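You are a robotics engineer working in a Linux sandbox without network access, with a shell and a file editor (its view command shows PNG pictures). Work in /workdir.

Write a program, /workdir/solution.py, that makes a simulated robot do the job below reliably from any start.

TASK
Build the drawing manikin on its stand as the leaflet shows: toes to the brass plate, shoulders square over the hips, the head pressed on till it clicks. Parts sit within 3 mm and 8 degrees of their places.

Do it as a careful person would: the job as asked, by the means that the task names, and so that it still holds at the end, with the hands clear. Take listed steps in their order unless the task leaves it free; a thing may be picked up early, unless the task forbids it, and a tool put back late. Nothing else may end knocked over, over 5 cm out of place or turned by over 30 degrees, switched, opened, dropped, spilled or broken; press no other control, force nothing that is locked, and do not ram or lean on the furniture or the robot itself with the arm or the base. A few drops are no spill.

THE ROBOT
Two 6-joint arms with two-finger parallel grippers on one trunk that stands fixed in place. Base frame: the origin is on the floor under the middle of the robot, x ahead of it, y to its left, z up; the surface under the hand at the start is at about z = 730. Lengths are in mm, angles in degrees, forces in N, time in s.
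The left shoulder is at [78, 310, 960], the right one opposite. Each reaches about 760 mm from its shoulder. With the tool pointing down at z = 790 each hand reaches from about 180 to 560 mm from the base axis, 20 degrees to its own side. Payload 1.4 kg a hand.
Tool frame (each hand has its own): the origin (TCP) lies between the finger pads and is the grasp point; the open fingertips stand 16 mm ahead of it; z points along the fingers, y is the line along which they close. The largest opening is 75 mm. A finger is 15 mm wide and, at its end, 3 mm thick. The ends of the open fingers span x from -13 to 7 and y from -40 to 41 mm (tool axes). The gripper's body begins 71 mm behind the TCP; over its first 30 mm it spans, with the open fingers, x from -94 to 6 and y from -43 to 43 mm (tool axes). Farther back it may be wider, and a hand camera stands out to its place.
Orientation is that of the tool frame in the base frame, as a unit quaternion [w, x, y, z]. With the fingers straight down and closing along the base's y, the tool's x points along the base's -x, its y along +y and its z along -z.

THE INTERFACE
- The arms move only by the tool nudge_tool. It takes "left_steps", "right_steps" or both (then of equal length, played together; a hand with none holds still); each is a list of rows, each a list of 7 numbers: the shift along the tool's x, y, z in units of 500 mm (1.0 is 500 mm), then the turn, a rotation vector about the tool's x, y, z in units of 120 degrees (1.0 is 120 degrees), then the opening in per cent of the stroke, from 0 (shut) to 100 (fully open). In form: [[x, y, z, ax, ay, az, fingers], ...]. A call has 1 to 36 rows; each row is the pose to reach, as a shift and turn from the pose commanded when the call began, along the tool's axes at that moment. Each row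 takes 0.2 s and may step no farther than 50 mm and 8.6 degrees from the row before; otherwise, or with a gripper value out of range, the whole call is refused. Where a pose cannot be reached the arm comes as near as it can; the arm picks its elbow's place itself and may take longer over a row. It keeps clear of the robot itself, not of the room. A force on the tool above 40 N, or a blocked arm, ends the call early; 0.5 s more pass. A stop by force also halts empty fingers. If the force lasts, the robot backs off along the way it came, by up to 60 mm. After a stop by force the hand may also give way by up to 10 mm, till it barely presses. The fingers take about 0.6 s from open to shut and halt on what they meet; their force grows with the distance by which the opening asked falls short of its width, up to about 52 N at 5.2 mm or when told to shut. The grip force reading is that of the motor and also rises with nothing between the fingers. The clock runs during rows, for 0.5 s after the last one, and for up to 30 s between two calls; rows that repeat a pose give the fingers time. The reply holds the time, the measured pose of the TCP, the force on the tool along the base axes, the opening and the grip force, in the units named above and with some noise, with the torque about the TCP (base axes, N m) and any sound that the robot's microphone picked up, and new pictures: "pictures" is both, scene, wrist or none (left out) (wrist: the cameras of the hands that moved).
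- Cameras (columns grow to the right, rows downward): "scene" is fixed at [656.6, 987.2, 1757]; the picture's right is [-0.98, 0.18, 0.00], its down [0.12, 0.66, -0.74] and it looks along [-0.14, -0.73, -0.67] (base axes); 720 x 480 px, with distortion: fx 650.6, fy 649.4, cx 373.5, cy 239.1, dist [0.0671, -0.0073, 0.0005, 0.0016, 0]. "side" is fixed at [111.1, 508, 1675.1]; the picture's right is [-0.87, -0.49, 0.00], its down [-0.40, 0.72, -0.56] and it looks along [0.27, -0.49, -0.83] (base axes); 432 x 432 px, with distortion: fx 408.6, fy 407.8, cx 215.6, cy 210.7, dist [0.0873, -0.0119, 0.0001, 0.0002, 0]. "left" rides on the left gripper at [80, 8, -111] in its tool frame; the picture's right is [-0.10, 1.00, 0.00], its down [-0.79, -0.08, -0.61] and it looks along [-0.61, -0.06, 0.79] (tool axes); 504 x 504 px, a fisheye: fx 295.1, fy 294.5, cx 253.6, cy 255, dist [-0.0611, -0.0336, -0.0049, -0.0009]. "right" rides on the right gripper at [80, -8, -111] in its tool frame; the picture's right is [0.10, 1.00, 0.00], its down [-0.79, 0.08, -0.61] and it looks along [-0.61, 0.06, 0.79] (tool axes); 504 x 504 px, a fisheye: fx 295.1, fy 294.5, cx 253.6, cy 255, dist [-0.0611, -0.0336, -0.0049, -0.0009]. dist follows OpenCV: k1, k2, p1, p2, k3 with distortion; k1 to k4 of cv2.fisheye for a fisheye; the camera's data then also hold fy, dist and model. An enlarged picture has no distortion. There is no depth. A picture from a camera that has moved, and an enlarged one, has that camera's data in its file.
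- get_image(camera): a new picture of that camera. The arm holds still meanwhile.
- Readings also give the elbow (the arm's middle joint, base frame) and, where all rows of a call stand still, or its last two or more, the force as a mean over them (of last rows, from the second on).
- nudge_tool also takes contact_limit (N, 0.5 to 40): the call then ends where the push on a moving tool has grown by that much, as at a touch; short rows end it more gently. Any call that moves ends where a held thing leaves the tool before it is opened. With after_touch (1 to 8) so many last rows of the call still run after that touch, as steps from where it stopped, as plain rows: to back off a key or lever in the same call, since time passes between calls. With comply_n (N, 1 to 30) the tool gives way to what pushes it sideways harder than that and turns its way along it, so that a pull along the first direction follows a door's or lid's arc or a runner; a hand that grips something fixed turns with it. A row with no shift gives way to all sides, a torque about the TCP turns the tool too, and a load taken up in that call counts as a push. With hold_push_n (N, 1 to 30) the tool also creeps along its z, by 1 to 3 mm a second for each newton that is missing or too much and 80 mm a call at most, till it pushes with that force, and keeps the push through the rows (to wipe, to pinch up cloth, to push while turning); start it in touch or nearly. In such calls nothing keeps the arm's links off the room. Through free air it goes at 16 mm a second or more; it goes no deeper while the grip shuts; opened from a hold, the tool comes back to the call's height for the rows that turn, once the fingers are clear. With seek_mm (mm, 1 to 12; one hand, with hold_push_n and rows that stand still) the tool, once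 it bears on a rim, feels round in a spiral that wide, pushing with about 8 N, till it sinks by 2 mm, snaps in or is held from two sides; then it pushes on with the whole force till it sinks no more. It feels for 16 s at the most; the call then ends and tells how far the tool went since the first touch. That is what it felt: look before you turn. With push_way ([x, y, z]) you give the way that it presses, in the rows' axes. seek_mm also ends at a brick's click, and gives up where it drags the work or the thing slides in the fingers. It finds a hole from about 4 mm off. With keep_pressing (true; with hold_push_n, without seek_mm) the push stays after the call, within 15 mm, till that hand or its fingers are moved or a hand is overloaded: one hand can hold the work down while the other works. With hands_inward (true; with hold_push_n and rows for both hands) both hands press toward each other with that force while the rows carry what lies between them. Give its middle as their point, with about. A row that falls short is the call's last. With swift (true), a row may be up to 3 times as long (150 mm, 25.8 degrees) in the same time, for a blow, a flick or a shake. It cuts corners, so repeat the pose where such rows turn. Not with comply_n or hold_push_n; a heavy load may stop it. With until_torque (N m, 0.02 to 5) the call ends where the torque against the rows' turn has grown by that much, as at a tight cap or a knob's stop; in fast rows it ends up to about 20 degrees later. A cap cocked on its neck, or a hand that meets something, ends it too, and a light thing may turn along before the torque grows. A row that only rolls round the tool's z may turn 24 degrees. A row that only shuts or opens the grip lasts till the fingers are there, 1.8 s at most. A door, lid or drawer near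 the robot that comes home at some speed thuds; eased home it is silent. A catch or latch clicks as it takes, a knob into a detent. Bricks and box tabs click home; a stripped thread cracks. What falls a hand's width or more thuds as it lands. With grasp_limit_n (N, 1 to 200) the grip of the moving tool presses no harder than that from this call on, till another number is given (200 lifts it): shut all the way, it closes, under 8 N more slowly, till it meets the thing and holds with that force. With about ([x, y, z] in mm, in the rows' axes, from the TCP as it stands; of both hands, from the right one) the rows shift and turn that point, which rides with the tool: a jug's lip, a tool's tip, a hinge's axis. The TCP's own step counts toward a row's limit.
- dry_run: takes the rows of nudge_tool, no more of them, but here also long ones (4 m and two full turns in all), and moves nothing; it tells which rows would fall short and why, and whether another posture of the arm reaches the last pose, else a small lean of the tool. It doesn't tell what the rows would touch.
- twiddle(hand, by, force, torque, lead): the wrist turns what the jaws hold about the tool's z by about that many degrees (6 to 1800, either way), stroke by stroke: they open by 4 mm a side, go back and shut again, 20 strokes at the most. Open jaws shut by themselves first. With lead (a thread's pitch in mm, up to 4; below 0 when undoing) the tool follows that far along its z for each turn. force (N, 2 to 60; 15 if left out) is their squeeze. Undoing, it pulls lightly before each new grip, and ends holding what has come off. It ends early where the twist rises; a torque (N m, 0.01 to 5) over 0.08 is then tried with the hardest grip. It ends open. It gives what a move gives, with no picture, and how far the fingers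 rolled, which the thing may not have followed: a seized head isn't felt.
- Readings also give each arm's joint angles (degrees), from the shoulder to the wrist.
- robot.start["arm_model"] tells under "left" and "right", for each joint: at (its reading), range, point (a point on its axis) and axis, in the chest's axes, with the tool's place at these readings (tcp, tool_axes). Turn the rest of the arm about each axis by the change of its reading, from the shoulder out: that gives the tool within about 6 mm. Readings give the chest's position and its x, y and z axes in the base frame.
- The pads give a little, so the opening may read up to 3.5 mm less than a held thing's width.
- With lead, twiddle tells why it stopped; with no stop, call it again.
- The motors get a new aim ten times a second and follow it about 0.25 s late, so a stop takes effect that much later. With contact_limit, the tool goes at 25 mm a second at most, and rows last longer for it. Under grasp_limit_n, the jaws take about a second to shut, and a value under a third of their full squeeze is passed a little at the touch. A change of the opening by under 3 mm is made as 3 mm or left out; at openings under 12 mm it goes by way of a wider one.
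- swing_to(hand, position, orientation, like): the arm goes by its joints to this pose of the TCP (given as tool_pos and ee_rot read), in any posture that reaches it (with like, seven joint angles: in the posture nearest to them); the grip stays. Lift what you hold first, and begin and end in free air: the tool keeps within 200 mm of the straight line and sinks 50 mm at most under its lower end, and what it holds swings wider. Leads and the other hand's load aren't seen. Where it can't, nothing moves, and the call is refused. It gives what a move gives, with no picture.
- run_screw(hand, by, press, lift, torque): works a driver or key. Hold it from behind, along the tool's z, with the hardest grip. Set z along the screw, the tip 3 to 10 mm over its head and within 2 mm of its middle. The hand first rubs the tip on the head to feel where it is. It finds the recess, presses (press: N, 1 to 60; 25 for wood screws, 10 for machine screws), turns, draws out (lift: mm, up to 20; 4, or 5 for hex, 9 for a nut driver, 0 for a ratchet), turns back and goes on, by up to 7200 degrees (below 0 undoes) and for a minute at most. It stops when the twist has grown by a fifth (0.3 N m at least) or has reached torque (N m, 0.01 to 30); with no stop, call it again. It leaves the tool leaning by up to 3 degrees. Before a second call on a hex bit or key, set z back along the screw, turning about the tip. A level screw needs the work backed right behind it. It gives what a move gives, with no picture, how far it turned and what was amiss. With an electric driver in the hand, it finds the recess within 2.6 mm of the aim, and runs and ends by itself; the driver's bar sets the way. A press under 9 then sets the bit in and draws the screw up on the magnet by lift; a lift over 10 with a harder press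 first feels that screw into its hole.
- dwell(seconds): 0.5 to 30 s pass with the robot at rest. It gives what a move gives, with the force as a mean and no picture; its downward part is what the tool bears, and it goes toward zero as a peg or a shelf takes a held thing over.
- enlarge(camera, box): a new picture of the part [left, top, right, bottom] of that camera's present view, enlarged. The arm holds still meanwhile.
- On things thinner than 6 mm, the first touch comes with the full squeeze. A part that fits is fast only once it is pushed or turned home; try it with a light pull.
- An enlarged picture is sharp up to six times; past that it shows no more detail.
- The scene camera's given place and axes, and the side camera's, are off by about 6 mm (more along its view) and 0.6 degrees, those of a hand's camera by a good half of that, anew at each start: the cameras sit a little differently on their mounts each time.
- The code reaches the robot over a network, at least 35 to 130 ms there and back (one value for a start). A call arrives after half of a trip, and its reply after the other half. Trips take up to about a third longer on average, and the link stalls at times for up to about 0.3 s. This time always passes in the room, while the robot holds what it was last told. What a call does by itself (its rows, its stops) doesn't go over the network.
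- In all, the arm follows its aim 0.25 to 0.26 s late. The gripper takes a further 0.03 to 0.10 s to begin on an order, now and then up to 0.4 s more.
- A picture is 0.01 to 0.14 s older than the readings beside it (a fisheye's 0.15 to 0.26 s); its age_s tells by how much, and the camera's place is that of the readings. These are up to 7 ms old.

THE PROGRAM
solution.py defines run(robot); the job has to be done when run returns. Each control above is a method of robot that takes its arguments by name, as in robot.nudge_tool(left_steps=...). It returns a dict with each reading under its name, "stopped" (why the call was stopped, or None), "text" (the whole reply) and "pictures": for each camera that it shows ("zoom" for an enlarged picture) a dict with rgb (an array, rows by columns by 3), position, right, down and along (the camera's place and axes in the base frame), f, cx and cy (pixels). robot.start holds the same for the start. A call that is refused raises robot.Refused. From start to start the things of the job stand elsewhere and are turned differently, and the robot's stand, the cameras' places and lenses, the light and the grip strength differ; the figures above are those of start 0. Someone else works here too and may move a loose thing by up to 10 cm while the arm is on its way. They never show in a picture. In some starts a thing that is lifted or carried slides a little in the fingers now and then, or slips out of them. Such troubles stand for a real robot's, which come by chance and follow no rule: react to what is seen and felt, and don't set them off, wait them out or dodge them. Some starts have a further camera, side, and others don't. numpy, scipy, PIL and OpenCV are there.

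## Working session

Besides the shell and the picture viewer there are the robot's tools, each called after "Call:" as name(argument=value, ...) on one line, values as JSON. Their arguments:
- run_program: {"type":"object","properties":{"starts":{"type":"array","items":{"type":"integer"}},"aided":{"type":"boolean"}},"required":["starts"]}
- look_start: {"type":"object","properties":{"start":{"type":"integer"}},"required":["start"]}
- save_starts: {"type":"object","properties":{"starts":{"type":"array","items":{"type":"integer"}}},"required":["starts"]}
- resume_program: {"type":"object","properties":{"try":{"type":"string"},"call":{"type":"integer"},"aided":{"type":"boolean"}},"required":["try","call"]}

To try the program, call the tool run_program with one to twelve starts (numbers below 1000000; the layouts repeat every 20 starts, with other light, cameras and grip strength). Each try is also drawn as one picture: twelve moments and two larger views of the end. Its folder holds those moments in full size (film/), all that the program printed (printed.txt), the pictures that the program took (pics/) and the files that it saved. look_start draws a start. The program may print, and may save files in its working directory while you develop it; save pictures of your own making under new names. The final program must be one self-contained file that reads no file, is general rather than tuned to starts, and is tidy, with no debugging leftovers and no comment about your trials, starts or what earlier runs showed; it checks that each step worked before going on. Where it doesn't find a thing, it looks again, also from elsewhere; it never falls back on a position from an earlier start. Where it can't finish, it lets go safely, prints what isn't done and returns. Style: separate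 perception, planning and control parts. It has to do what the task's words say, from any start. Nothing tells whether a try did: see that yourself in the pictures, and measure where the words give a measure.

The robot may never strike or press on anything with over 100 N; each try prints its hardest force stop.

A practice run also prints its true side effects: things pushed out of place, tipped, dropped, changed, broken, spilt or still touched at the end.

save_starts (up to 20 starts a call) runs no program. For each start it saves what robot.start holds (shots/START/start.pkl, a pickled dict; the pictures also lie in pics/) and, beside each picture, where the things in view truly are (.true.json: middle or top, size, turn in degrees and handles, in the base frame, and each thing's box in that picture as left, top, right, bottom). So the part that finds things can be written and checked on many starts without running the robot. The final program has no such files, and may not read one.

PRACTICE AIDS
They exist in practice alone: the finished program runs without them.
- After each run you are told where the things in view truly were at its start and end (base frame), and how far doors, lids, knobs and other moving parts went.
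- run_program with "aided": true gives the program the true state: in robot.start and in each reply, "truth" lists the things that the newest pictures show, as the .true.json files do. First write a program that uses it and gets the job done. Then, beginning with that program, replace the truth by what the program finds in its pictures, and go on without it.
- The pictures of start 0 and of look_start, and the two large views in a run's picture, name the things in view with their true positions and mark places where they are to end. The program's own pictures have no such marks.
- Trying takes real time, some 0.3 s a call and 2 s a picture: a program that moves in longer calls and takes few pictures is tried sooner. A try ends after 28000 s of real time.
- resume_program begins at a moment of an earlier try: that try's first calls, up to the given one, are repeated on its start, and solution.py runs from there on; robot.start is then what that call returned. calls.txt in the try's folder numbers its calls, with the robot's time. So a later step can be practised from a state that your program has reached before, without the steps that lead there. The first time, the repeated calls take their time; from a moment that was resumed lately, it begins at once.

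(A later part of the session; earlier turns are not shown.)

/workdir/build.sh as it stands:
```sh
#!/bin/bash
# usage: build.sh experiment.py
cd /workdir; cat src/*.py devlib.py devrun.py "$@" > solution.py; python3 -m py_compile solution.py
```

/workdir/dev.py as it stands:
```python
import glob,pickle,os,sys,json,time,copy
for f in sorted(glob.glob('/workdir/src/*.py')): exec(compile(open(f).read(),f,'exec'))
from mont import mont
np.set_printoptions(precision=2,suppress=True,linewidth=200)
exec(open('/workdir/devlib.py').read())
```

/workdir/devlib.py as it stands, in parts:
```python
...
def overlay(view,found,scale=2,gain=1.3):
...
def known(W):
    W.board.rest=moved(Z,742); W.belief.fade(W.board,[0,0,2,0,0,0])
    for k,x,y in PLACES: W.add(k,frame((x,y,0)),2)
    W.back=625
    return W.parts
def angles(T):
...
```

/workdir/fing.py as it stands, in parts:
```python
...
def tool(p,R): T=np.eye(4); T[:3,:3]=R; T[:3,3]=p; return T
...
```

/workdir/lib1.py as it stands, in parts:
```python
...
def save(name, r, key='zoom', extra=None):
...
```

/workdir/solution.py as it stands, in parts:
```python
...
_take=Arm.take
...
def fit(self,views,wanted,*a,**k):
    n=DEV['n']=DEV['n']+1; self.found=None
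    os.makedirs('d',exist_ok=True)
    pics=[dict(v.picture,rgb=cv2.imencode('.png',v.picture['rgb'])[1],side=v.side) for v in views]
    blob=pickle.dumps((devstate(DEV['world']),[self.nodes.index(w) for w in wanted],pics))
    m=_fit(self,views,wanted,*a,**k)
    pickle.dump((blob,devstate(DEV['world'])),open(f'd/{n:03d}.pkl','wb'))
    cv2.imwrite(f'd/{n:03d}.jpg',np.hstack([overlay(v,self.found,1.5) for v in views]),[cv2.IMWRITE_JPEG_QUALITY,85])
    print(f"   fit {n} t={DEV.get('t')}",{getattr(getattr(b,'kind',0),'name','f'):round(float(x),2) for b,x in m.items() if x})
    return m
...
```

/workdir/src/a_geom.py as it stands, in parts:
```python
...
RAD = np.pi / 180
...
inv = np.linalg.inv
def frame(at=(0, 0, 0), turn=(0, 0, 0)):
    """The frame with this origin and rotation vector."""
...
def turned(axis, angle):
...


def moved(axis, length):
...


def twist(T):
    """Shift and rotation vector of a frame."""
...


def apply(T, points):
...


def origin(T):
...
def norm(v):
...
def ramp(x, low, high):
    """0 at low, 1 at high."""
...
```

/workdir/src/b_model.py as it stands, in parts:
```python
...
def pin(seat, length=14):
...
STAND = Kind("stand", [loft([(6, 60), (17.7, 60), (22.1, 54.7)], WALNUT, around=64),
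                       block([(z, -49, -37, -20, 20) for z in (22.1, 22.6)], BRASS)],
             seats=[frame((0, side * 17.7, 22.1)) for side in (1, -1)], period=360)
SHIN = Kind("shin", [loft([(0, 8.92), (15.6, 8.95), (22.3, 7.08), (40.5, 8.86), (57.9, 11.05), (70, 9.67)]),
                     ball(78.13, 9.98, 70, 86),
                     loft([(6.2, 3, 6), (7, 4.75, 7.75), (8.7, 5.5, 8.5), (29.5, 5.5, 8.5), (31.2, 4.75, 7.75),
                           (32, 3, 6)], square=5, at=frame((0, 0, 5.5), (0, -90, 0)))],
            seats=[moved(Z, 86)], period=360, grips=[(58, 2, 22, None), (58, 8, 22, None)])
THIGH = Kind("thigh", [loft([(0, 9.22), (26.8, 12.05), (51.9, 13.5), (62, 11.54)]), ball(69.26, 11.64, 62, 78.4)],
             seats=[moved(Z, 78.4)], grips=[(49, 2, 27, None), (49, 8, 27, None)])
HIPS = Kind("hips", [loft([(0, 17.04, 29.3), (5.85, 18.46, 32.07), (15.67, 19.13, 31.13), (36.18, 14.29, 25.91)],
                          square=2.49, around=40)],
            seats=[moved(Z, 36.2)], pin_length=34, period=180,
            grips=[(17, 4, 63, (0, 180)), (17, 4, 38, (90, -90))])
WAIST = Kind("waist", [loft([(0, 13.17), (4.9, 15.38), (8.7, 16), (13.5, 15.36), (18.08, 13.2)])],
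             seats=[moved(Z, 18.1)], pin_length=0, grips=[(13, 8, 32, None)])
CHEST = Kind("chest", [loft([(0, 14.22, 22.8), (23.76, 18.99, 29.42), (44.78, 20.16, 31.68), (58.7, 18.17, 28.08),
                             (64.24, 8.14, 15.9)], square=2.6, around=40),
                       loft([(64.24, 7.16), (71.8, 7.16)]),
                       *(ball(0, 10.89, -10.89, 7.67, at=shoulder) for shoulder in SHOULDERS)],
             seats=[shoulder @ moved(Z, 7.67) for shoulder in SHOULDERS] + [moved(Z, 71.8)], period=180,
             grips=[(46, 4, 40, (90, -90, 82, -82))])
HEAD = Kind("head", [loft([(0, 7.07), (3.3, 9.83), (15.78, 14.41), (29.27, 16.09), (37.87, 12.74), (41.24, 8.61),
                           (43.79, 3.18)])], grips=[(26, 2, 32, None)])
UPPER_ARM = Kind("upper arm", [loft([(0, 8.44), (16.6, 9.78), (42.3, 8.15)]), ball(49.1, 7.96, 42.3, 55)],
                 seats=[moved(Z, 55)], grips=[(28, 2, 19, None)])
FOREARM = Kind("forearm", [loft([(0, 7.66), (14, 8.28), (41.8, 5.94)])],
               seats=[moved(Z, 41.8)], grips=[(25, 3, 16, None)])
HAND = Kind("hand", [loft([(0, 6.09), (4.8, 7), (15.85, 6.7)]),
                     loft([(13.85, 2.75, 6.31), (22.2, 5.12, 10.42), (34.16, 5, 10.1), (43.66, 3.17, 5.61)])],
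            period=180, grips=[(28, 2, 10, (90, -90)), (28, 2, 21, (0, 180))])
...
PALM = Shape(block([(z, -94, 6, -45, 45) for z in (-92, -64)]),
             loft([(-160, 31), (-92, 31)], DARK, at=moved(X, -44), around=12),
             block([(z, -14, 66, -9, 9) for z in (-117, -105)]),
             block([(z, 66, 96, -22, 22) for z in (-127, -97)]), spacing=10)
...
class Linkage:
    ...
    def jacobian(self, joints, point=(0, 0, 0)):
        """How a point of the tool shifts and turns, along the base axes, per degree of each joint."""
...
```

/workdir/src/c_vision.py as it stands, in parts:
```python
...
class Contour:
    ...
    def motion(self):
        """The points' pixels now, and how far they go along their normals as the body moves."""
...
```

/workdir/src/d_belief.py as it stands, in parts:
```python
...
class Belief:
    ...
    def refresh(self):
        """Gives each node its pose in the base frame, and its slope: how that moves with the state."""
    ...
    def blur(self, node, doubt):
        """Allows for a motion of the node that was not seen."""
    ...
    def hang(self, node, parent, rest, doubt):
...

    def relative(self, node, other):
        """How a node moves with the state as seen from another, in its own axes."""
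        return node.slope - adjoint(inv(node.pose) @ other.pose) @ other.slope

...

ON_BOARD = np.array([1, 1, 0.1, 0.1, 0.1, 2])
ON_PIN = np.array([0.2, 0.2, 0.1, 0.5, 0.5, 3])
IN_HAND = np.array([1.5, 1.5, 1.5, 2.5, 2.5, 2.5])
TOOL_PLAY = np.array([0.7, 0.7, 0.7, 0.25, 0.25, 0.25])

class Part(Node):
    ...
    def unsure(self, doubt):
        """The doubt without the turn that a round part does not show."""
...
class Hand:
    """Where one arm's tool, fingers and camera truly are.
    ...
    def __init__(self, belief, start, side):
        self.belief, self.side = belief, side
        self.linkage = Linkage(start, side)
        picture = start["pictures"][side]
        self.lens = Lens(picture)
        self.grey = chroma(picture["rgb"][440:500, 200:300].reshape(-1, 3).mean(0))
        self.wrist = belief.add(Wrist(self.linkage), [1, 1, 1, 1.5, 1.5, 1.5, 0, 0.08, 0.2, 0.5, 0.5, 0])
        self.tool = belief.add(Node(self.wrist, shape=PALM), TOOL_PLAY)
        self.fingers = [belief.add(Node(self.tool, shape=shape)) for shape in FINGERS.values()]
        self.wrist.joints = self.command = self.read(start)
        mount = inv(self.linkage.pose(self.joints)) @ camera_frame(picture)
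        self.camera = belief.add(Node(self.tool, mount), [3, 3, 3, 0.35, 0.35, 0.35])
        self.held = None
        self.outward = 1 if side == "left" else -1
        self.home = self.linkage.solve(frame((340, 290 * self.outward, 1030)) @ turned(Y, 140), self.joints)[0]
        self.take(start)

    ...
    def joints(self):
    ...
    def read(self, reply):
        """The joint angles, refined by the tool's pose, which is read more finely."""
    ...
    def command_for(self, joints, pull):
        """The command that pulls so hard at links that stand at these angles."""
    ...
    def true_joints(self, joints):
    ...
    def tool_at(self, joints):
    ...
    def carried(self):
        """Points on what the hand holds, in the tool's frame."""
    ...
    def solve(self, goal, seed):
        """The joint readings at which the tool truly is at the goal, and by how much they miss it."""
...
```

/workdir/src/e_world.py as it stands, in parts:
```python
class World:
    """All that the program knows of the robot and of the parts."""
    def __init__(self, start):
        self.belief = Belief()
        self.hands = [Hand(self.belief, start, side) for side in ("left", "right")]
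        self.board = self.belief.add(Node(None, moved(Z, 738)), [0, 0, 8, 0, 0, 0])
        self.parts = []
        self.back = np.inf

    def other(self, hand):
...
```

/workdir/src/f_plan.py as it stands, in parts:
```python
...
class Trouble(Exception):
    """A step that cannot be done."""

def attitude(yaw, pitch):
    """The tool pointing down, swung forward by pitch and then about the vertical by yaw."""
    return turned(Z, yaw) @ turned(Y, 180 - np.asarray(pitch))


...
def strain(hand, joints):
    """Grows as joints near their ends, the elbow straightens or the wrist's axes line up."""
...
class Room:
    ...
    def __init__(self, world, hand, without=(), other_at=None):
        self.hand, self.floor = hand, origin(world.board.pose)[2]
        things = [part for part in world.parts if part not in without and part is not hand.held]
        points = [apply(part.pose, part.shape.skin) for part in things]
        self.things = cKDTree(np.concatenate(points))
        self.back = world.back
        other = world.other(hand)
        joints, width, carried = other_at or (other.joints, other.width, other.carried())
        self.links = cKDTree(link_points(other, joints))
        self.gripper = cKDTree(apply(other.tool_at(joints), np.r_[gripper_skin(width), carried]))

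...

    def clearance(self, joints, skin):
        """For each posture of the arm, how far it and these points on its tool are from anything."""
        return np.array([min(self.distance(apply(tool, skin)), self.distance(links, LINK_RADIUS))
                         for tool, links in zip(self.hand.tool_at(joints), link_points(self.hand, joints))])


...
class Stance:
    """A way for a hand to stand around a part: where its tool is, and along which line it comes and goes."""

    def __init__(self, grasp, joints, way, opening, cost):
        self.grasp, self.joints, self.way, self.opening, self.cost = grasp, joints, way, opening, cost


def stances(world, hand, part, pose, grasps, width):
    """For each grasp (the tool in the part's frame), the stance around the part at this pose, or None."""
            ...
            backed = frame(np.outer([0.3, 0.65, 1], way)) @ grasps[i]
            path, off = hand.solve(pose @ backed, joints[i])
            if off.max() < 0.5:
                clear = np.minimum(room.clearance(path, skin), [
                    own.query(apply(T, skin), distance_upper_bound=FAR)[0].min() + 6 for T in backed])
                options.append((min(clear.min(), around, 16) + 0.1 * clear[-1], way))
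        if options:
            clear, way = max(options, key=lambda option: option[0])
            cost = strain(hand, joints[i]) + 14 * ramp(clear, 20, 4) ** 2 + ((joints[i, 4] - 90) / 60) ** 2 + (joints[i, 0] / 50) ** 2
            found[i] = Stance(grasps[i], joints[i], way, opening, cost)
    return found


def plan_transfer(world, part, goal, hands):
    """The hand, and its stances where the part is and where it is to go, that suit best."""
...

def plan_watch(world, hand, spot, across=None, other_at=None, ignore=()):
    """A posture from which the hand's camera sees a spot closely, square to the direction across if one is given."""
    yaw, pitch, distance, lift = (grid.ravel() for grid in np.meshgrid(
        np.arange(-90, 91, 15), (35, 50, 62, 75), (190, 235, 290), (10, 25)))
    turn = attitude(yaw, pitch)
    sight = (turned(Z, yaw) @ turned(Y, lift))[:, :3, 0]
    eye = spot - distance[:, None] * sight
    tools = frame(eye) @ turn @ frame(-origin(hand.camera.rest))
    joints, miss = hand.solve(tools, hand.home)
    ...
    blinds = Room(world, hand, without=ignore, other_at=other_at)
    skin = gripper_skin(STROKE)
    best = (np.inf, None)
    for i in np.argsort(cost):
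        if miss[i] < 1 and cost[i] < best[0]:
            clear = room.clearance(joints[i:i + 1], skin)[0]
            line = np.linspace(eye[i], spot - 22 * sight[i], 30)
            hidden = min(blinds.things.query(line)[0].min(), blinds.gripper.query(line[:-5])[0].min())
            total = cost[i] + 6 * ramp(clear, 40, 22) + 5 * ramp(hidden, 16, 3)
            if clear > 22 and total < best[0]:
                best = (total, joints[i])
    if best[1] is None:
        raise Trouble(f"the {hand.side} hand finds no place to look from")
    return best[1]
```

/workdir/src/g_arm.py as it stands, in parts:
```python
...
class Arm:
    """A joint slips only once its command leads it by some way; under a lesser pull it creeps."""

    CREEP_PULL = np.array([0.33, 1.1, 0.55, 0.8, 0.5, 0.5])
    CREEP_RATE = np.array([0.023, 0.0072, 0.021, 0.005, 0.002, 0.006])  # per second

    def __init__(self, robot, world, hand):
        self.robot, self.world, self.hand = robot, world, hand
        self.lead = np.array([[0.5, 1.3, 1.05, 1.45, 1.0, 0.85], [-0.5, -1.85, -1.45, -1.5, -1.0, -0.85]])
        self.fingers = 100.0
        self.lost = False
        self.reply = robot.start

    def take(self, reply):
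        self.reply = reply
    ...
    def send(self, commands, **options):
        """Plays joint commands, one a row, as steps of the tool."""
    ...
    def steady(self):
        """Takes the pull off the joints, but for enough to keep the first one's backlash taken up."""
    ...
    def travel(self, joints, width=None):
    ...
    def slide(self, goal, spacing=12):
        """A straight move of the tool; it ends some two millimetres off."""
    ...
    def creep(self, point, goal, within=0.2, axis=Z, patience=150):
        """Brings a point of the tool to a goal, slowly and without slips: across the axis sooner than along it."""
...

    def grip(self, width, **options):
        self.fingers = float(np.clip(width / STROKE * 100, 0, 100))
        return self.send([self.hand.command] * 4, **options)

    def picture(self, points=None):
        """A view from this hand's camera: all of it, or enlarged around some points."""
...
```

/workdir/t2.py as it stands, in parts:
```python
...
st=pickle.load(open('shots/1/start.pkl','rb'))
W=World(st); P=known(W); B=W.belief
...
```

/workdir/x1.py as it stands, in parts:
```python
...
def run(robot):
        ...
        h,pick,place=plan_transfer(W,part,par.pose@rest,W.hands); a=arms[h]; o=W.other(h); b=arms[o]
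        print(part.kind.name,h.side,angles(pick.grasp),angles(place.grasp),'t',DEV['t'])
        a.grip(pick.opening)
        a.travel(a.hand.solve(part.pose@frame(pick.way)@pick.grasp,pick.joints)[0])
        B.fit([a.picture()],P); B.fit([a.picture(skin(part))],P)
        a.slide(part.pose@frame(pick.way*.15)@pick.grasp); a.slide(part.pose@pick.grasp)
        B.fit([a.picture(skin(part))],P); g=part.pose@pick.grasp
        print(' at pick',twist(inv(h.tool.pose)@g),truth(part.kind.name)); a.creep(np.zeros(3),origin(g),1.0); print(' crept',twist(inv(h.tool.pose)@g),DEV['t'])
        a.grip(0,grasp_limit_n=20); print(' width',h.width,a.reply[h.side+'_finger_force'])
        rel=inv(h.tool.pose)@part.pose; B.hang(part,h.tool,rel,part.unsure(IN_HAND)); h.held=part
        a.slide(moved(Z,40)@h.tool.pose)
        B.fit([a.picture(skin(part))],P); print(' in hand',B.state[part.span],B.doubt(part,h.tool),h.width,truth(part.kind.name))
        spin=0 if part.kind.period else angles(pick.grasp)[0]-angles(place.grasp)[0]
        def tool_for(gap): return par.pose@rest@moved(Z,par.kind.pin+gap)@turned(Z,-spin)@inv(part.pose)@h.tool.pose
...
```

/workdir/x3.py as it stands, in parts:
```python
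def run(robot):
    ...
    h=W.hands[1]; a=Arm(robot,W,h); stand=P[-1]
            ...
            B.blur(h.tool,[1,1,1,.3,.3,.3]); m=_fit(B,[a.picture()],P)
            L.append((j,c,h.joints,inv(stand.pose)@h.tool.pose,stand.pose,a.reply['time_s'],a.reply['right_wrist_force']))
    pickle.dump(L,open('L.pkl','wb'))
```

```bash
cd /workdir && python3 - <<'E'
p='src/d_belief.py'; s=open(p).read()
s=s.replace('''    def relative(self, node, other):''','''    def save(self):
        return self.state.copy(), self.spread.copy()

    def restore(self, saved):
        self.state, self.spread = saved[0].copy(), saved[1].copy()
        self.refresh()

    def relative(self, node, other):''')
s=s.replace('''ON_BOARD = np.array([1, 1, 0.1, 0.1, 0.1, 2])
ON_PIN = np.array([0.2, 0.2, 0.1, 0.5, 0.5, 3])
IN_HAND''','''ON_BOARD = np.array([1, 1, 0.1, 0.1, 0.1, 2])
LET_GO = np.array([0.4, 0.4, 3, 1.5, 1.5, 4])
JOSTLED = np.array([0.08, 0.08, 0.05, 0.25, 0.25, 0.6])
IN_HAND''')
s=s.replace("frame((340, 290 * self.outward, 1030)) @ turned(Y, 140)","frame((340, 290 * self.outward, 1020)) @ turned(Y, 150)")
open(p,'w').write(s)

p='src/f_plan.py'; s=open(p).read()
s=s.replace('''def attitude(yaw, pitch):''','''class Slot:
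    """A place in the manikin: the kind of part that goes there, and the seats (slot, index) it rests on."""

    def __init__(self, name, kind, *seats, over=0.0):
        self.name, self.kind, self.seats, self.over = name, kind, seats, over
        self.pin = seats[0][0].kind.pin - over if seats else 0
        self.part = None

    def carrier(self):
        """The part that takes this one along when it moves."""
        below = self.seats[0][0]
        while len(self.seats) > 1 and below.seats:
            below = below.seats[0][0]
        return below.part

    def target(self):
        """Where the part's origin has to be, given where the parts under it are now."""
        frames = [slot.part.pose @ slot.kind.seats[index] @ moved(Z, self.over) for slot, index in self.seats]
        if len(frames) == 1:
            return frames[0]
        base = self.carrier().pose
        first, second = (origin(inv(base) @ T @ moved(Z, self.pin)) for T in frames)
        across = first - second
        return base @ frame((first + second) / 2 - self.pin * Z, Z * np.arctan2(-across[0], across[1]) / RAD)


def leaflet():
    """The stand, and the slots in the order in which the leaflet fills them."""
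    def pair(name, kind, seats):
        return [Slot(f"{side} {name}", kind, seat) for side, seat in zip(("right", "left"), seats)]

    stand = Slot("stand", STAND)
    shins = pair("shin", SHIN, [(stand, 0), (stand, 1)])
    thighs = pair("thigh", THIGH, [(shin, 0) for shin in shins])
    hips = Slot("hips", HIPS, *[(thigh, 0) for thigh in thighs])
    waist = Slot("waist", WAIST, (hips, 0))
    chest = Slot("chest", CHEST, (hips, 0), over=origin(WAIST.seats[0])[2])
    head = Slot("head", HEAD, (chest, 2))
    arms = pair("upper arm", UPPER_ARM, [(chest, 0), (chest, 1)])
    forearms = pair("forearm", FOREARM, [(arm, 0) for arm in arms])
    hands = pair("hand", HAND, [(forearm, 0) for forearm in forearms])
    return stand, [*shins, *thighs, hips, waist, chest, head, *arms, *forearms, *hands]


def attitude(yaw, pitch):''')
s=s.replace('''        self.back = world.back
''','''        self.back, self.span = world.back, world.span
''')
s=s.replace('''    def clearance(self, joints, skin):''','''    def straying(self, joints):
        """How far the hand reaches down beside the parts' area, where other things may stand."""
        points = apply(self.hand.tool_at(joints), PALM.skin)
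        beside = np.maximum(self.span[0] - points[:, 1], points[:, 1] - self.span[1])
        return max(np.minimum(beside, self.floor + 170 - points[:, 2]).max(), 0)

    def clearance(self, joints, skin):''')
s=s.replace('''            cost = strain(hand, joints[i]) + 14 * ramp(clear, 20, 4) ** 2 + ((joints[i, 4] - 90) / 60) ** 2 + (joints[i, 0] / 50) ** 2
''','''            cost = (strain(hand, joints[i]) + 14 * ramp(clear, 20, 4) ** 2 + room.straying(joints[i]) / 8
                    + ((joints[i, 4] - 90) / 60) ** 2 + (joints[i, 0] / 50) ** 2)
''')
s=s.replace('''    def __init__(self, grasp, joints, way, opening, cost):
        self.grasp, self.joints, self.way, self.opening, self.cost = grasp, joints, way, opening, cost
''','''    def __init__(self, grasp, joints, way, width, opening, cost):
        self.grasp, self.joints, self.way = grasp, joints, way
        self.width, self.opening, self.cost = width, opening, cost
''')
s=s.replace("Stance(grasps[i], joints[i], way, opening, cost)","Stance(grasps[i], joints[i], way, width, opening, cost)")
s=s.replace('''def plan_watch(''','''def plan_placing(world, hand, goal):
    """How to turn the held part about its axis, which leaves it the same, and the hand's stance at the goal."""
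    part = hand.held
    spins = np.arange(0, 360, part.kind.period or 15)
    found = stances(world, hand, part, goal, turned(Z, spins) @ inv(part.pose) @ hand.tool.pose, hand.width + 1)
    if not any(found):
        raise Trouble(f"the {hand.side} hand cannot set the {part.kind.name} down as it holds it")
    return min((pair for pair in zip(spins, found) if pair[1]), key=lambda pair: pair[1].cost)


def plan_watch(''')
s=s.replace("5 * ramp(hidden, 16, 3)\n","5 * ramp(hidden, 16, 3) + room.straying(joints[i]) / 8\n")
open(p,'w').write(s)
p='src/e_world.py'; s=open(p).read()
s=s.replace("        self.back = np.inf\n","        self.back, self.span = np.inf, (-np.inf, np.inf)\n")
open(p,'w').write(s)
s=open('devlib.py').read().replace("W.back=625","W.back=625; W.span=(-320,330)")
open('devlib.py','w').write(s)
p='src/g_arm.py'; s=open(p).read()
s=s.replace('''    def grip(self''','''    def press(self, point, force):
        """Pulls at the joints so that a point of the tool bears with this force on what it touches."""
        hand = self.hand
        torque = force @ hand.linkage.jacobian(hand.true_joints(hand.joints), point)[:3] / RAD / 1000
        command = hand.command_for(hand.joints, torque / self.STIFFNESS)
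        return self.send(list(np.linspace(hand.command, command, 4)[1:]) + [command] * 2)

    def grip(self''')
s=s.replace('''  # per second
''','''  # per second
    STIFFNESS = np.array([1.4, 1.4, 1.4, 0.17, 0.17, 0.17])  # N m per degree
''')
open(p,'w').write(s)
E
cat > src/h_job.py <<'E'
# ======================================================================================
# Control 2: the job, step by step.
# ======================================================================================


class Astray(Trouble):
    """A part is not where it was thought to be."""


def outline(*parts):
    return np.concatenate([apply(part.pose, part.shape.points) for part in parts])


class Builder:
    def __init__(self, robot):
        self.robot = robot
        self.world = World(robot.start)
        self.belief = self.world.belief
        self.arms = {hand: Arm(robot, self.world, hand) for hand in self.world.hands}
        self.stand, self.slots = leaflet()

    # ---- Looking ----

    def glance(self, hand):
        """A whole picture from one hand, which tells where that hand truly is."""
        view = self.arms[hand].picture()
        self.belief.fit([view], [part for part in self.world.parts if part.parent not in self.tools] + hand.fingers)
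        return view

    @property
    def tools(self):
        return [hand.tool for hand in self.world.hands]

    def measure(self, part, hands, doubt, around=np.zeros((0, 3))):
        """Finds a part anew in enlarged pictures, allowing for that much of an unseen motion."""
        views = [self.arms[hand].picture(np.r_[outline(part), around]) for hand in hands]
        for hand in hands:
            self.belief.blur(hand.tool, TOOL_PLAY * 0.4)
        saved = self.belief.save()
        for scale in (1, 4):
            self.belief.blur(part, part.unsure(doubt * scale))
            if self.belief.fit(views, self.world.parts)[part] > 0.5:
                return
            self.belief.restore(saved)
        raise Astray(f"the {part.kind.name} is not where it was")

    def measure_at(self, slot, part, hands, doubt):
        """Finds a part together with the top of what it is to rest on."""
        for other in self.slots:
            if other.part and other.part is not part:
                self.belief.blur(other.part, other.part.unsure(JOSTLED))
        below = apply(slot.target(), [(x, y, -45) for x in (-25, 25) for y in (-25, 25)])
        self.measure(part, hands, doubt, below)
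        return twist(inv(slot.target()) @ part.pose)

    # ---- Handling ----

    def take_hold(self, hand, part, width):
        arm = self.arms[hand]
        arm.grip(0, grasp_limit_n=20)
        if abs(hand.width + 1 - width) > 5:
            raise Trouble(f"the fingers did not close on the {part.kind.name} as they should")
        arm.grip(0, grasp_limit_n=40)
        rest = inv(hand.tool.pose) @ part.pose
        rest = moved(Y, -apply(rest, origin(inv(rest)) * Z)[1]) @ rest
        self.belief.hang(part, hand.tool, rest, part.unsure(IN_HAND))
        hand.held = part

    def pick(self, hand, part, stance):
        arm = self.arms[hand]

        def grasp(share=0.0):
            return part.pose @ frame(stance.way * share) @ stance.grasp

        arm.grip(stance.opening)
        arm.travel(hand.solve(grasp(1), stance.joints)[0])
        self.glance(hand)
        self.measure(part, [hand], ON_BOARD * 2)
        arm.slide(grasp(0.2))
        arm.slide(grasp(), 6)
        arm.steady()
        self.measure(part, [hand], ON_BOARD * 0.5)
        if norm(origin(grasp()) - origin(hand.tool.pose)) > 1.5:
            arm.creep(np.zeros(3), origin(grasp()), within=1)
        self.take_hold(hand, part, stance.width)
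        arm.slide(moved(Z, 40) @ hand.tool.pose)
        self.measure(part, [hand], IN_HAND)

    def tool_for(self, hand, slot, height):
        """Where the tool is when the held part is that high over its seat."""
        return slot.target() @ moved(Z, height) @ inv(hand.held.pose) @ hand.tool.pose

    def bring(self, hand, slot):
        """Carries the held part to over its pin, where the other hand watches it from the side."""
        part, other = hand.held, self.world.other(hand)
        spin, stance = plan_placing(self.world, hand, slot.target())
        self.belief.hang(part, hand.tool, inv(hand.tool.pose) @ part.pose @ turned(Z, -spin), part.unsure(IN_HAND))
        hover = hand.solve(self.tool_for(hand, slot, slot.pin + 20), stance.joints)[0]
        spot = origin(slot.target() @ moved(Z, slot.pin))
        sight = spot - origin(self.tool_for(hand, slot, slot.pin) @ hand.camera.rest)
        self.arms[other].travel(plan_watch(self.world, other, spot, sight, (hover, hand.width, hand.carried()),
                                           [part] + [below.part for below, _ in slot.seats]))
        self.glance(other)
        self.arms[hand].travel(hover)
        return stance

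    def engage(self, hand, slot):
        """Lines the socket up with the pin and lowers it until the pin is in."""
        arm, part = self.arms[hand], hand.held
        doubt = IN_HAND
        for _ in range(9):
            arm.steady()
            error = self.measure_at(slot, part, self.world.hands, doubt)
            gap, aside = error[2] - slot.pin, norm(error[:2])
            if gap < -2 and aside < 2:
                return
            doubt = IN_HAND * 0.3
            if gap > 9 or aside > 4 or norm(error[3:5]) > 2 or (part.kind.period and abs(error[5]) > 1.5):
                arm.slide(self.tool_for(hand, slot, slot.pin + 5), 6)
            else:
                target = slot.target()
                goal = origin(target @ moved(Z, slot.pin + (1.2 if aside > 0.5 else -3.5)))
                arm.creep(origin(inv(hand.tool.pose) @ part.pose), goal, axis=target[:3, 2])
        raise Trouble(f"the {slot.name} does not go onto its pin")

    def lower(self, hand, slot):
        """Slides the held part down its pin."""
        for _ in range(4):
            self.arms[hand].slide(self.tool_for(hand, slot, 1), 4)
            if self.measure_at(slot, hand.held, self.world.hands, IN_HAND * 0.5)[2] < 4:
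                return

    def press_home(self, hand, slot):
        """Presses the held part down, harder and harder, until it clicks."""
        arm, part = self.arms[hand], hand.held
        for force in range(4, 37, 4):
            reply = arm.press(origin(inv(hand.tool.pose) @ part.pose), -force * slot.target()[:3, 2])
            if "click" in reply["text"].lower():
                break
        arm.press(np.zeros(3), np.zeros(3))
        arm.steady()

    def let_go(self, hand, slot, stance):
        """Opens the fingers, and tells how far the part then is from its place."""
        part, carrier = hand.held, slot.carrier()
        self.arms[hand].grip(stance.opening)
        hand.held = None
        self.belief.hang(part, carrier, inv(carrier.pose) @ slot.target(), part.unsure(LET_GO))
        return self.measure_at(slot, part, self.world.hands, LET_GO * 0.5)

    def fill(self, slot):
        loose = [part for part in self.world.parts if part.kind is slot.kind and part.parent is self.world.board]
        target = slot.target()
        part = min(loose, key=lambda part: norm(origin(part.pose) - origin(target)))
        hand, pick, _ = plan_transfer(self.world, part, target, self.world.hands)
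        self.pick(hand, part, pick)
        stance = self.bring(hand, slot)
        self.engage(hand, slot)
        self.lower(hand, slot)
        if slot.kind is HEAD:
            self.press_home(hand, slot)
        self.let_go(hand, slot, stance)
        slot.part = part
        self.arms[hand].slide(frame(slot.target()[:3, :3] @ stance.way) @ hand.tool.pose)
        for each in (hand, self.world.other(hand)):
            self.arms[each].travel(each.home)
E
cat > devrun.py <<'E'
import pickle,time,os,traceback,builtins
np.set_printoptions(precision=2,suppress=True,linewidth=250)
DEV=dict(n=0,world=None,t=0,W=[],t0=time.time())
def log(*a):
    with open('log.txt','a') as f: builtins.print(*a,file=f)
_fit=Belief.fit; _view=Hand.view; _take=Arm.take; _winit=World.__init__
def winit(self,start): DEV['world']=self; _winit(self,start)
World.__init__=winit
def view(self,picture):
    v=_view(self,picture); v.picture=picture; v.side=self.side; return v
Hand.view=view
def take(self,reply):
    DEV['last']=reply; DEV['t']=reply.get('time_s',DEV.get('t')); s=self.hand.side
    if reply.get('stopped'): log('   STOPPED',DEV['t'],reply['stopped'])
    for l in reply.get('text','').splitlines():
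        if not l.startswith(('left','right','time_s','chest','head pan')): log('   TEXT',DEV['t'],l[:250])
    r=_take(self,reply)
    DEV['W'].append((DEV['t'],s,self.hand.joints,self.hand.pull,reply[s+'_wrist_force'],reply[s+'_ft_torque'],self.hand.width))
    return r
Arm.take=take
def fit(self,views,wanted,*a,**k):
    n=DEV['n']=DEV['n']+1; self.found=None
    os.makedirs('d',exist_ok=True)
    pics=[dict(v.picture,rgb=cv2.imencode('.png',v.picture['rgb'])[1],side=v.side) for v in views]
    before=devstate(DEV['world']); idx=[self.nodes.index(w) for w in wanted]
    m=_fit(self,views,wanted,*a,**k)
    pickle.dump((before,idx,pics,devstate(DEV['world'])),open(f'd/{n:03d}.pkl','wb'))
    cv2.imwrite(f'd/{n:03d}.jpg',np.hstack([overlay(v,self.found,1.5) for v in views]),[cv2.IMWRITE_JPEG_QUALITY,85])
    DEV['m']=m
    log(f"      fit {n} t={DEV.get('t')}",' '.join(f"{getattr(getattr(b,'kind',0),'name','f')}:{x:.2f}" for b,x in m.items() if x>.15))
    return m
Belief.fit=fit
def devstate(W):
    B=W.belief; ix=lambda n:None if n is None or n not in B.nodes else B.nodes.index(n)
    return dict(state=B.state.copy(),spread=B.spread.astype(np.float32),nodes=[(ix(n.parent),n.rest,n.span,getattr(getattr(n,'kind',0),'name',None),getattr(n,'joints',None),n.pose) for n in B.nodes],hands=[(h.width,ix(h.held),h.grey) for h in W.hands],back=W.back,span=W.span)
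class Spy:
    def __init__(s,r): s.r=r; s.start=r.start; s.Refused=r.Refused
    def __getattr__(s,n):
        f=getattr(s.r,n)
        def g(**k):
            r=f(**k); DEV['calls']=DEV.get('calls',0)+1
            if r.get('truth'): DEV['truth']=r['truth']
            return r
        return g
def truth(part):
    t=DEV.get('truth') or []
    if isinstance(t,dict): t=t.get('things',t)
    t=[x for x in t if x['name'].endswith('manikin '+part.kind.name)]
    if not t: return ''
    x=min(t,key=lambda x:norm(x['centre']-apply(part.pose,part.shape.middle))); return (x['centre'],x['yaw'],x['tilt'])
def wrapm(cls,name,fmt):
    f=getattr(cls,name,None)
    if f is None: return
    def g(self,*a,**k):
        try: r=f(self,*a,**k)
        except Exception as e:
            log(f'  !{name}',type(e).__name__,e); raise
        log(f'  {name}',f"t={DEV['t']} c={DEV.get('calls')}",*fmt(self,r,*a,**k)); return r
    setattr(cls,name,g)
F=lambda h:DEV['last'][h.side+'_wrist_force']
wrapm(Builder,'measure_at',lambda s,r,slot,part,*a:(slot.name,r,'m',round(DEV['m'][part],2),'own',s.belief.state[part.span],truth(part)))
wrapm(Builder,'take_hold',lambda s,r,h,part,w:(h.side,'width',h.width,w,DEV['last'][h.side+'_finger_force']))
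wrapm(Builder,'pick',lambda s,r,h,part,st:(angles(st.grasp),'inhand',s.belief.state[part.span],'m',round(DEV['m'][part],2),truth(part)))
wrapm(Builder,'bring',lambda s,r,h,slot:(angles(r.grasp),round(r.cost,1),h.joints.round(0),'watch',angles(s.world.other(h).tool.pose)))
wrapm(Builder,'fill',lambda s,r,slot:('=====',slot.name,'real',round(time.time()-DEV['t0'])))
wrapm(Arm,'creep',lambda s,r,*a,**k:(round(r,2),))
wrapm(Arm,'press',lambda s,r,p,f:(f,F(s.hand),r[s.hand.side+'_ft_torque'],origin(s.hand.tool.pose),s.hand.pull))
E
cat > x5.py <<'E'
def run(robot):
    robot=Spy(robot); b=Builder(robot); W=b.world; B=W.belief; P=known(W); b.stand.part=P[-1]
    try:
        for h in W.hands: B.fit([h.view(robot.start['pictures'][h.side])],h.fingers)
        for h,a in b.arms.items():
            a.travel(h.home); b.glance(h)
        for h,a in b.arms.items():
            for x,y,z,yaw,p in((340,170,980,0,30),(370,330,960,-35,32),(340,130,1000,25,25)):
                a.travel(h.solve(frame((x,y*h.outward,z))@attitude(yaw*h.outward,p),h.home)[0]); b.glance(h)
            a.travel(h.home)
            log(h.side,B.state[h.wrist.span],B.state[h.camera.span])
        for slot in b.slots: b.fill(slot)
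        for h in W.hands: b.glance(h)
    except Exception: print(traceback.format_exc()[-500:]); log(traceback.format_exc())
    pickle.dump(DEV['W'],open('W.pkl','wb'))
E
./build.sh x5.py && python3 t2.py 2>&1 | cut -c1-150
```

```text
[  2.41 -15.72 111.26  54.48  91.22   2.1 ]
shin left pick (-15, 50) [-3.  1. 58.] 44.0 [-27.   7.  61.] 0.3 [ 19.  39. 110. -19.  93.   3.] 
     place (-15, 50) 44.0 [-27.   7.  61.] 0.5 [ 33.  37. 106. -11. 104.  12.] 3.4
     watch (75, 50) 290 [ 18.  28. 100.  20.  50. -45.] 0.2
Traceback (most recent call last):
  File "/workdir/t2.py", line 18, in <module>
    B.hang(part,par,rest,part.unsure(ON_PIN))
                                     ^^^^^^
NameError: name 'ON_PIN' is not defined
```

```bash
cd /workdir && sed -i 's/ON_PIN/LET_GO/' t2.py
```

```text
(no output)
```

Call:
run_program(starts=[1,2,3], aided=true)

```text
start 1: the program ran to its end; ended at 1862 s after 510 calls; force stops 0; side effects: mk waist is still touched; picture: runs/014_start1/film.png
truly, at the start (base frame, mm): manikin shin middle [544.0, 136.0, 792.0], turned -90.0 degrees; manikin thigh middle [555.0, 199.0, 788.0], turned -90.0 degrees; manikin upper arm middle [455.0, 136.0, 776.0], turned -90.0 degrees; manikin forearm middle [455.0, 201.0, 770.0], turned -90.0 degrees; manikin hand middle [455.0, 266.0, 764.0], turned -90.0 degrees; manikin shin middle [544.0, -94.0, 792.0], turned -90.0 degrees; manikin thigh middle [555.0, -157.0, 788.0], turned -90.0 degrees; manikin upper arm middle [455.0, -94.0, 776.0], turned -90.0 degrees; manikin forearm middle [455.0, -159.0, 770.0], turned -90.0 degrees; manikin hand middle [455.0, -224.0, 764.0], turned -90.0 degrees; manikin hips middle [555.0, 276.0, 777.0], turned -90.0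 degrees; manikin waist middle [373.0, 171.0, 751.0], turned -90.0 degrees; manikin chest middle [555.0, -264.0, 785.0], turned -90.0 degrees; manikin head middle [373.0, -129.0, 764.0], turned 180.0 degrees; rinsing cup middle [375.0, 441.0, 763.0], turned -90.0 degrees; clamp knob middle [365.0, 536.0, 750.0], turned 180.0 degrees
truly, at the end (base frame, mm): manikin shin middle [509.0, 38.0, 814.0], turned -90.0 degrees; manikin thigh middle [520.0, 38.0, 896.0], turned -120.0 degrees; manikin upper arm middle [455.0, 136.0, 776.0], turned -90.0 degrees; manikin forearm middle [455.0, 201.0, 770.0], turned -90.0 degrees; manikin hand middle [455.0, 266.0, 764.0], turned -90.0 degrees; manikin shin middle [509.0, 2.0, 814.0], turned -90.0 degrees; manikin thigh middle [520.0, 2.0, 896.0], turned -29.0 degrees; manikin upper arm middle [455.0, -94.0, 776.0], turned -90.0 degrees; manikin forearm middle [455.0, -159.0, 770.0], turned -90.0 degrees; manikin hand middle [455.0, -224.0, 764.0], turned -90.0 degrees; manikin hips middle [520.0, 20.0, 963.0], turned -90.0 degrees; manikin waist middle [517.0, 26.0, 1010.0], turned -104.0 degrees; manikin chest middle [555.0, -264.0, 785.0], turned -90.0 degrees; manikin head middle [373.0, -129.0, 764.0], turned 180.0 degrees; manikin stand middle [520.0, 21.0, 760.0], turned -90.0 degrees; manikin parts board middle [485.0, -99.0, 741.0], turned -90.0 degrees
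 arm.slide(self.tool_for(hand, slot, slot.pin + 5), 6)
    ~~~~~~~~~^^^^^^^^^^^^^^^^^^^^^^^^^^^^^^^^^^^^^^^^^^^^
  File "solution.py", line 1128, in slide
    return self.follow(self.postures(between(tool, goal, np.arange(1, count + 1) / count)), spacing)
                       ~~~~~~~~~~~~~^^^^^^^^^^^^^^^^^^^^^^^^^^^^^^^^^^^^^^^^^^^^^^^^^^^^^^
  File "solution.py", line 1121, in postures
    raise Trouble(f"the {self.hand.side} hand cannot reach")
<run_path>.Trouble: the left hand cannot reach

start 2: the program ran to its end; ended at 1784 s after 489 calls; force stops 0; side effects: none; picture: runs/014_start2/film.png
truly, at the start (base frame, mm): manikin shin middle [544.0, 136.0, 792.0], turned -90.0 degrees; manikin thigh middle [555.0, 199.0, 788.0], turned -90.0 degrees; manikin upper arm middle [455.0, 136.0, 776.0], turned -90.0 degrees; manikin forearm middle [455.0, 201.0, 770.0], turned -90.0 degrees; manikin hand middle [455.0, 266.0, 764.0], turned -90.0 degrees; manikin shin middle [544.0, -94.0, 792.0], turned -90.0 degrees; manikin thigh middle [555.0, -157.0, 788.0], turned -90.0 degrees; manikin upper arm middle [455.0, -94.0, 776.0], turned -90.0 degrees; manikin forearm middle [455.0, -159.0, 770.0], turned -90.0 degrees; manikin hand middle [455.0, -224.0, 764.0], turned -90.0 degrees; manikin hips middle [555.0, 276.0, 777.0], turned -90.0 degrees; manikin waist middle [373.0, 171.0, 751.0], turned -90.0 degrees; manikin chest middle [555.0, -264.0, 785.0], turned -90.0 degrees; manikin head middle [373.0, -129.0, 764.0], turned 180.0 degrees; rinsing cup middle [375.0, 441.0, 763.0], turned -90.0 degrees; clamp knob middle [365.0, 536.0, 750.0], turned 180.0 degrees
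truly, at the end (base frame, mm): manikin shin middle [509.0, 38.0, 814.0], turned -87.0 degrees; manikin thigh middle [521.0, 39.0, 896.0], turned -113.0 degrees; manikin upper arm middle [455.0, 136.0, 776.0], turned -90.0 degrees; manikin forearm middle [455.0, 201.0, 770.0], turned -90.0 degrees; manikin hand middle [455.0, 266.0, 764.0], turned -90.0 degrees; manikin shin middle [509.0, 4.0, 814.0], turned -96.0 degrees; manikin thigh middle [520.0, 3.0, 896.0], turned -18.0 degrees; manikin upper arm middle [455.0, -94.0, 776.0], turned -90.0 degrees; manikin forearm middle [455.0, -159.0, 770.0], turned -90.0 degrees; manikin hand middle [455.0, -224.0, 764.0], turned -90.0 degrees; manikin hips middle [520.0, 21.0, 963.0], turned -92.0 degrees; manikin waist middle [373.0, 171.0, 751.0], turned -90.0 degrees; manikin chest middle [555.0, -264.0, 785.0], turned -90.0 degrees; manikin head middle [373.0, -129.0, 764.0], turned 180.0 degrees; manikin stand middle [520.0, 21.0, 760.0], turned -90.0 degrees; manikin parts board middle [485.0, -99.0, 741.0], turned -90.0 degrees
re_at(slot, part, self.world.hands, LET_GO * 0.5)
           ~~~~~~~~~~~~~~~^^^^^^^^^^^^^^^^^^^^^^^^^^^^^^^^^^^^^^^^^^^^
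  File "solution.py", line 1403, in g
    try: r=f(self,*a,**k)
           ~^^^^^^^^^^^^^
  File "solution.py", line 1218, in measure_at
    self.measure(part, hands, doubt, below)
    ~~~~~~~~~~~~^^^^^^^^^^^^^^^^^^^^^^^^^^^
  File "solution.py", line 1210, in measure
    raise Astray(f"the {part.kind.name} is not where it was")
<run_path>.Astray: the hips is not where it was

start 3: the program ran to its end; ended at 1682 s after 479 calls; force stops 0; side effects: mk waist is still touched; picture: runs/014_start3/film.png
truly, at the start (base frame, mm): manikin shin middle [544.0, 136.0, 792.0], turned -90.0 degrees; manikin thigh middle [555.0, 199.0, 788.0], turned -90.0 degrees; manikin upper arm middle [455.0, 136.0, 776.0], turned -90.0 degrees; manikin forearm middle [455.0, 201.0, 770.0], turned -90.0 degrees; manikin hand middle [455.0, 266.0, 764.0], turned -90.0 degrees; manikin shin middle [544.0, -94.0, 792.0], turned -90.0 degrees; manikin thigh middle [555.0, -157.0, 788.0], turned -90.0 degrees; manikin upper arm middle [455.0, -94.0, 776.0], turned -90.0 degrees; manikin forearm middle [455.0, -159.0, 770.0], turned -90.0 degrees; manikin hand middle [455.0, -224.0, 764.0], turned -90.0 degrees; manikin hips middle [555.0, 276.0, 777.0], turned -90.0 degrees; manikin waist middle [373.0, 171.0, 751.0], turned -90.0 degrees; manikin chest middle [555.0, -264.0, 785.0], turned -90.0 degrees; manikin head middle [373.0, -129.0, 764.0], turned 180.0 degrees; rinsing cup middle [375.0, 441.0, 763.0], turned -90.0 degrees; clamp knob middle [365.0, 536.0, 750.0], turned 180.0 degrees
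truly, at the end (base frame, mm): manikin shin middle [509.0, 39.0, 814.0], turned -90.0 degrees; manikin thigh middle [520.0, 39.0, 896.0], turned -105.0 degrees; manikin upper arm middle [455.0, 136.0, 776.0], turned -90.0 degrees; manikin forearm middle [455.0, 201.0, 770.0], turned -90.0 degrees; manikin hand middle [455.0, 266.0, 764.0], turned -90.0 degrees; manikin shin middle [509.0, 3.0, 814.0], turned -90.0 degrees; manikin thigh middle [520.0, 3.0, 896.0], turned -15.0 degrees; manikin upper arm middle [455.0, -94.0, 776.0], turned -90.0 degrees; manikin forearm middle [455.0, -159.0, 770.0], turned -90.0 degrees; manikin hand middle [455.0, -224.0, 764.0], turned -90.0 degrees; manikin hips middle [520.0, 21.0, 963.0], turned -89.0 degrees; manikin waist middle [523.0, 21.0, 1021.0], turned -119.0 degrees; manikin chest middle [555.0, -264.0, 785.0], turned -90.0 degrees; manikin head middle [373.0, -129.0, 764.0], turned 180.0 degrees; manikin stand middle [520.0, 21.0, 760.0], turned -90.0 degrees; manikin parts board middle [485.0, -99.0, 741.0], turned -90.0 degrees
 arm.slide(self.tool_for(hand, slot, slot.pin + 5), 6)
    ~~~~~~~~~^^^^^^^^^^^^^^^^^^^^^^^^^^^^^^^^^^^^^^^^^^^^
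  File "solution.py", line 1128, in slide
    return self.follow(self.postures(between(tool, goal, np.arange(1, count + 1) / count)), spacing)
                       ~~~~~~~~~~~~~^^^^^^^^^^^^^^^^^^^^^^^^^^^^^^^^^^^^^^^^^^^^^^^^^^^^^^
  File "solution.py", line 1121, in postures
    raise Trouble(f"the {self.hand.side} hand cannot reach")
<run_path>.Trouble: the left hand cannot reach
```

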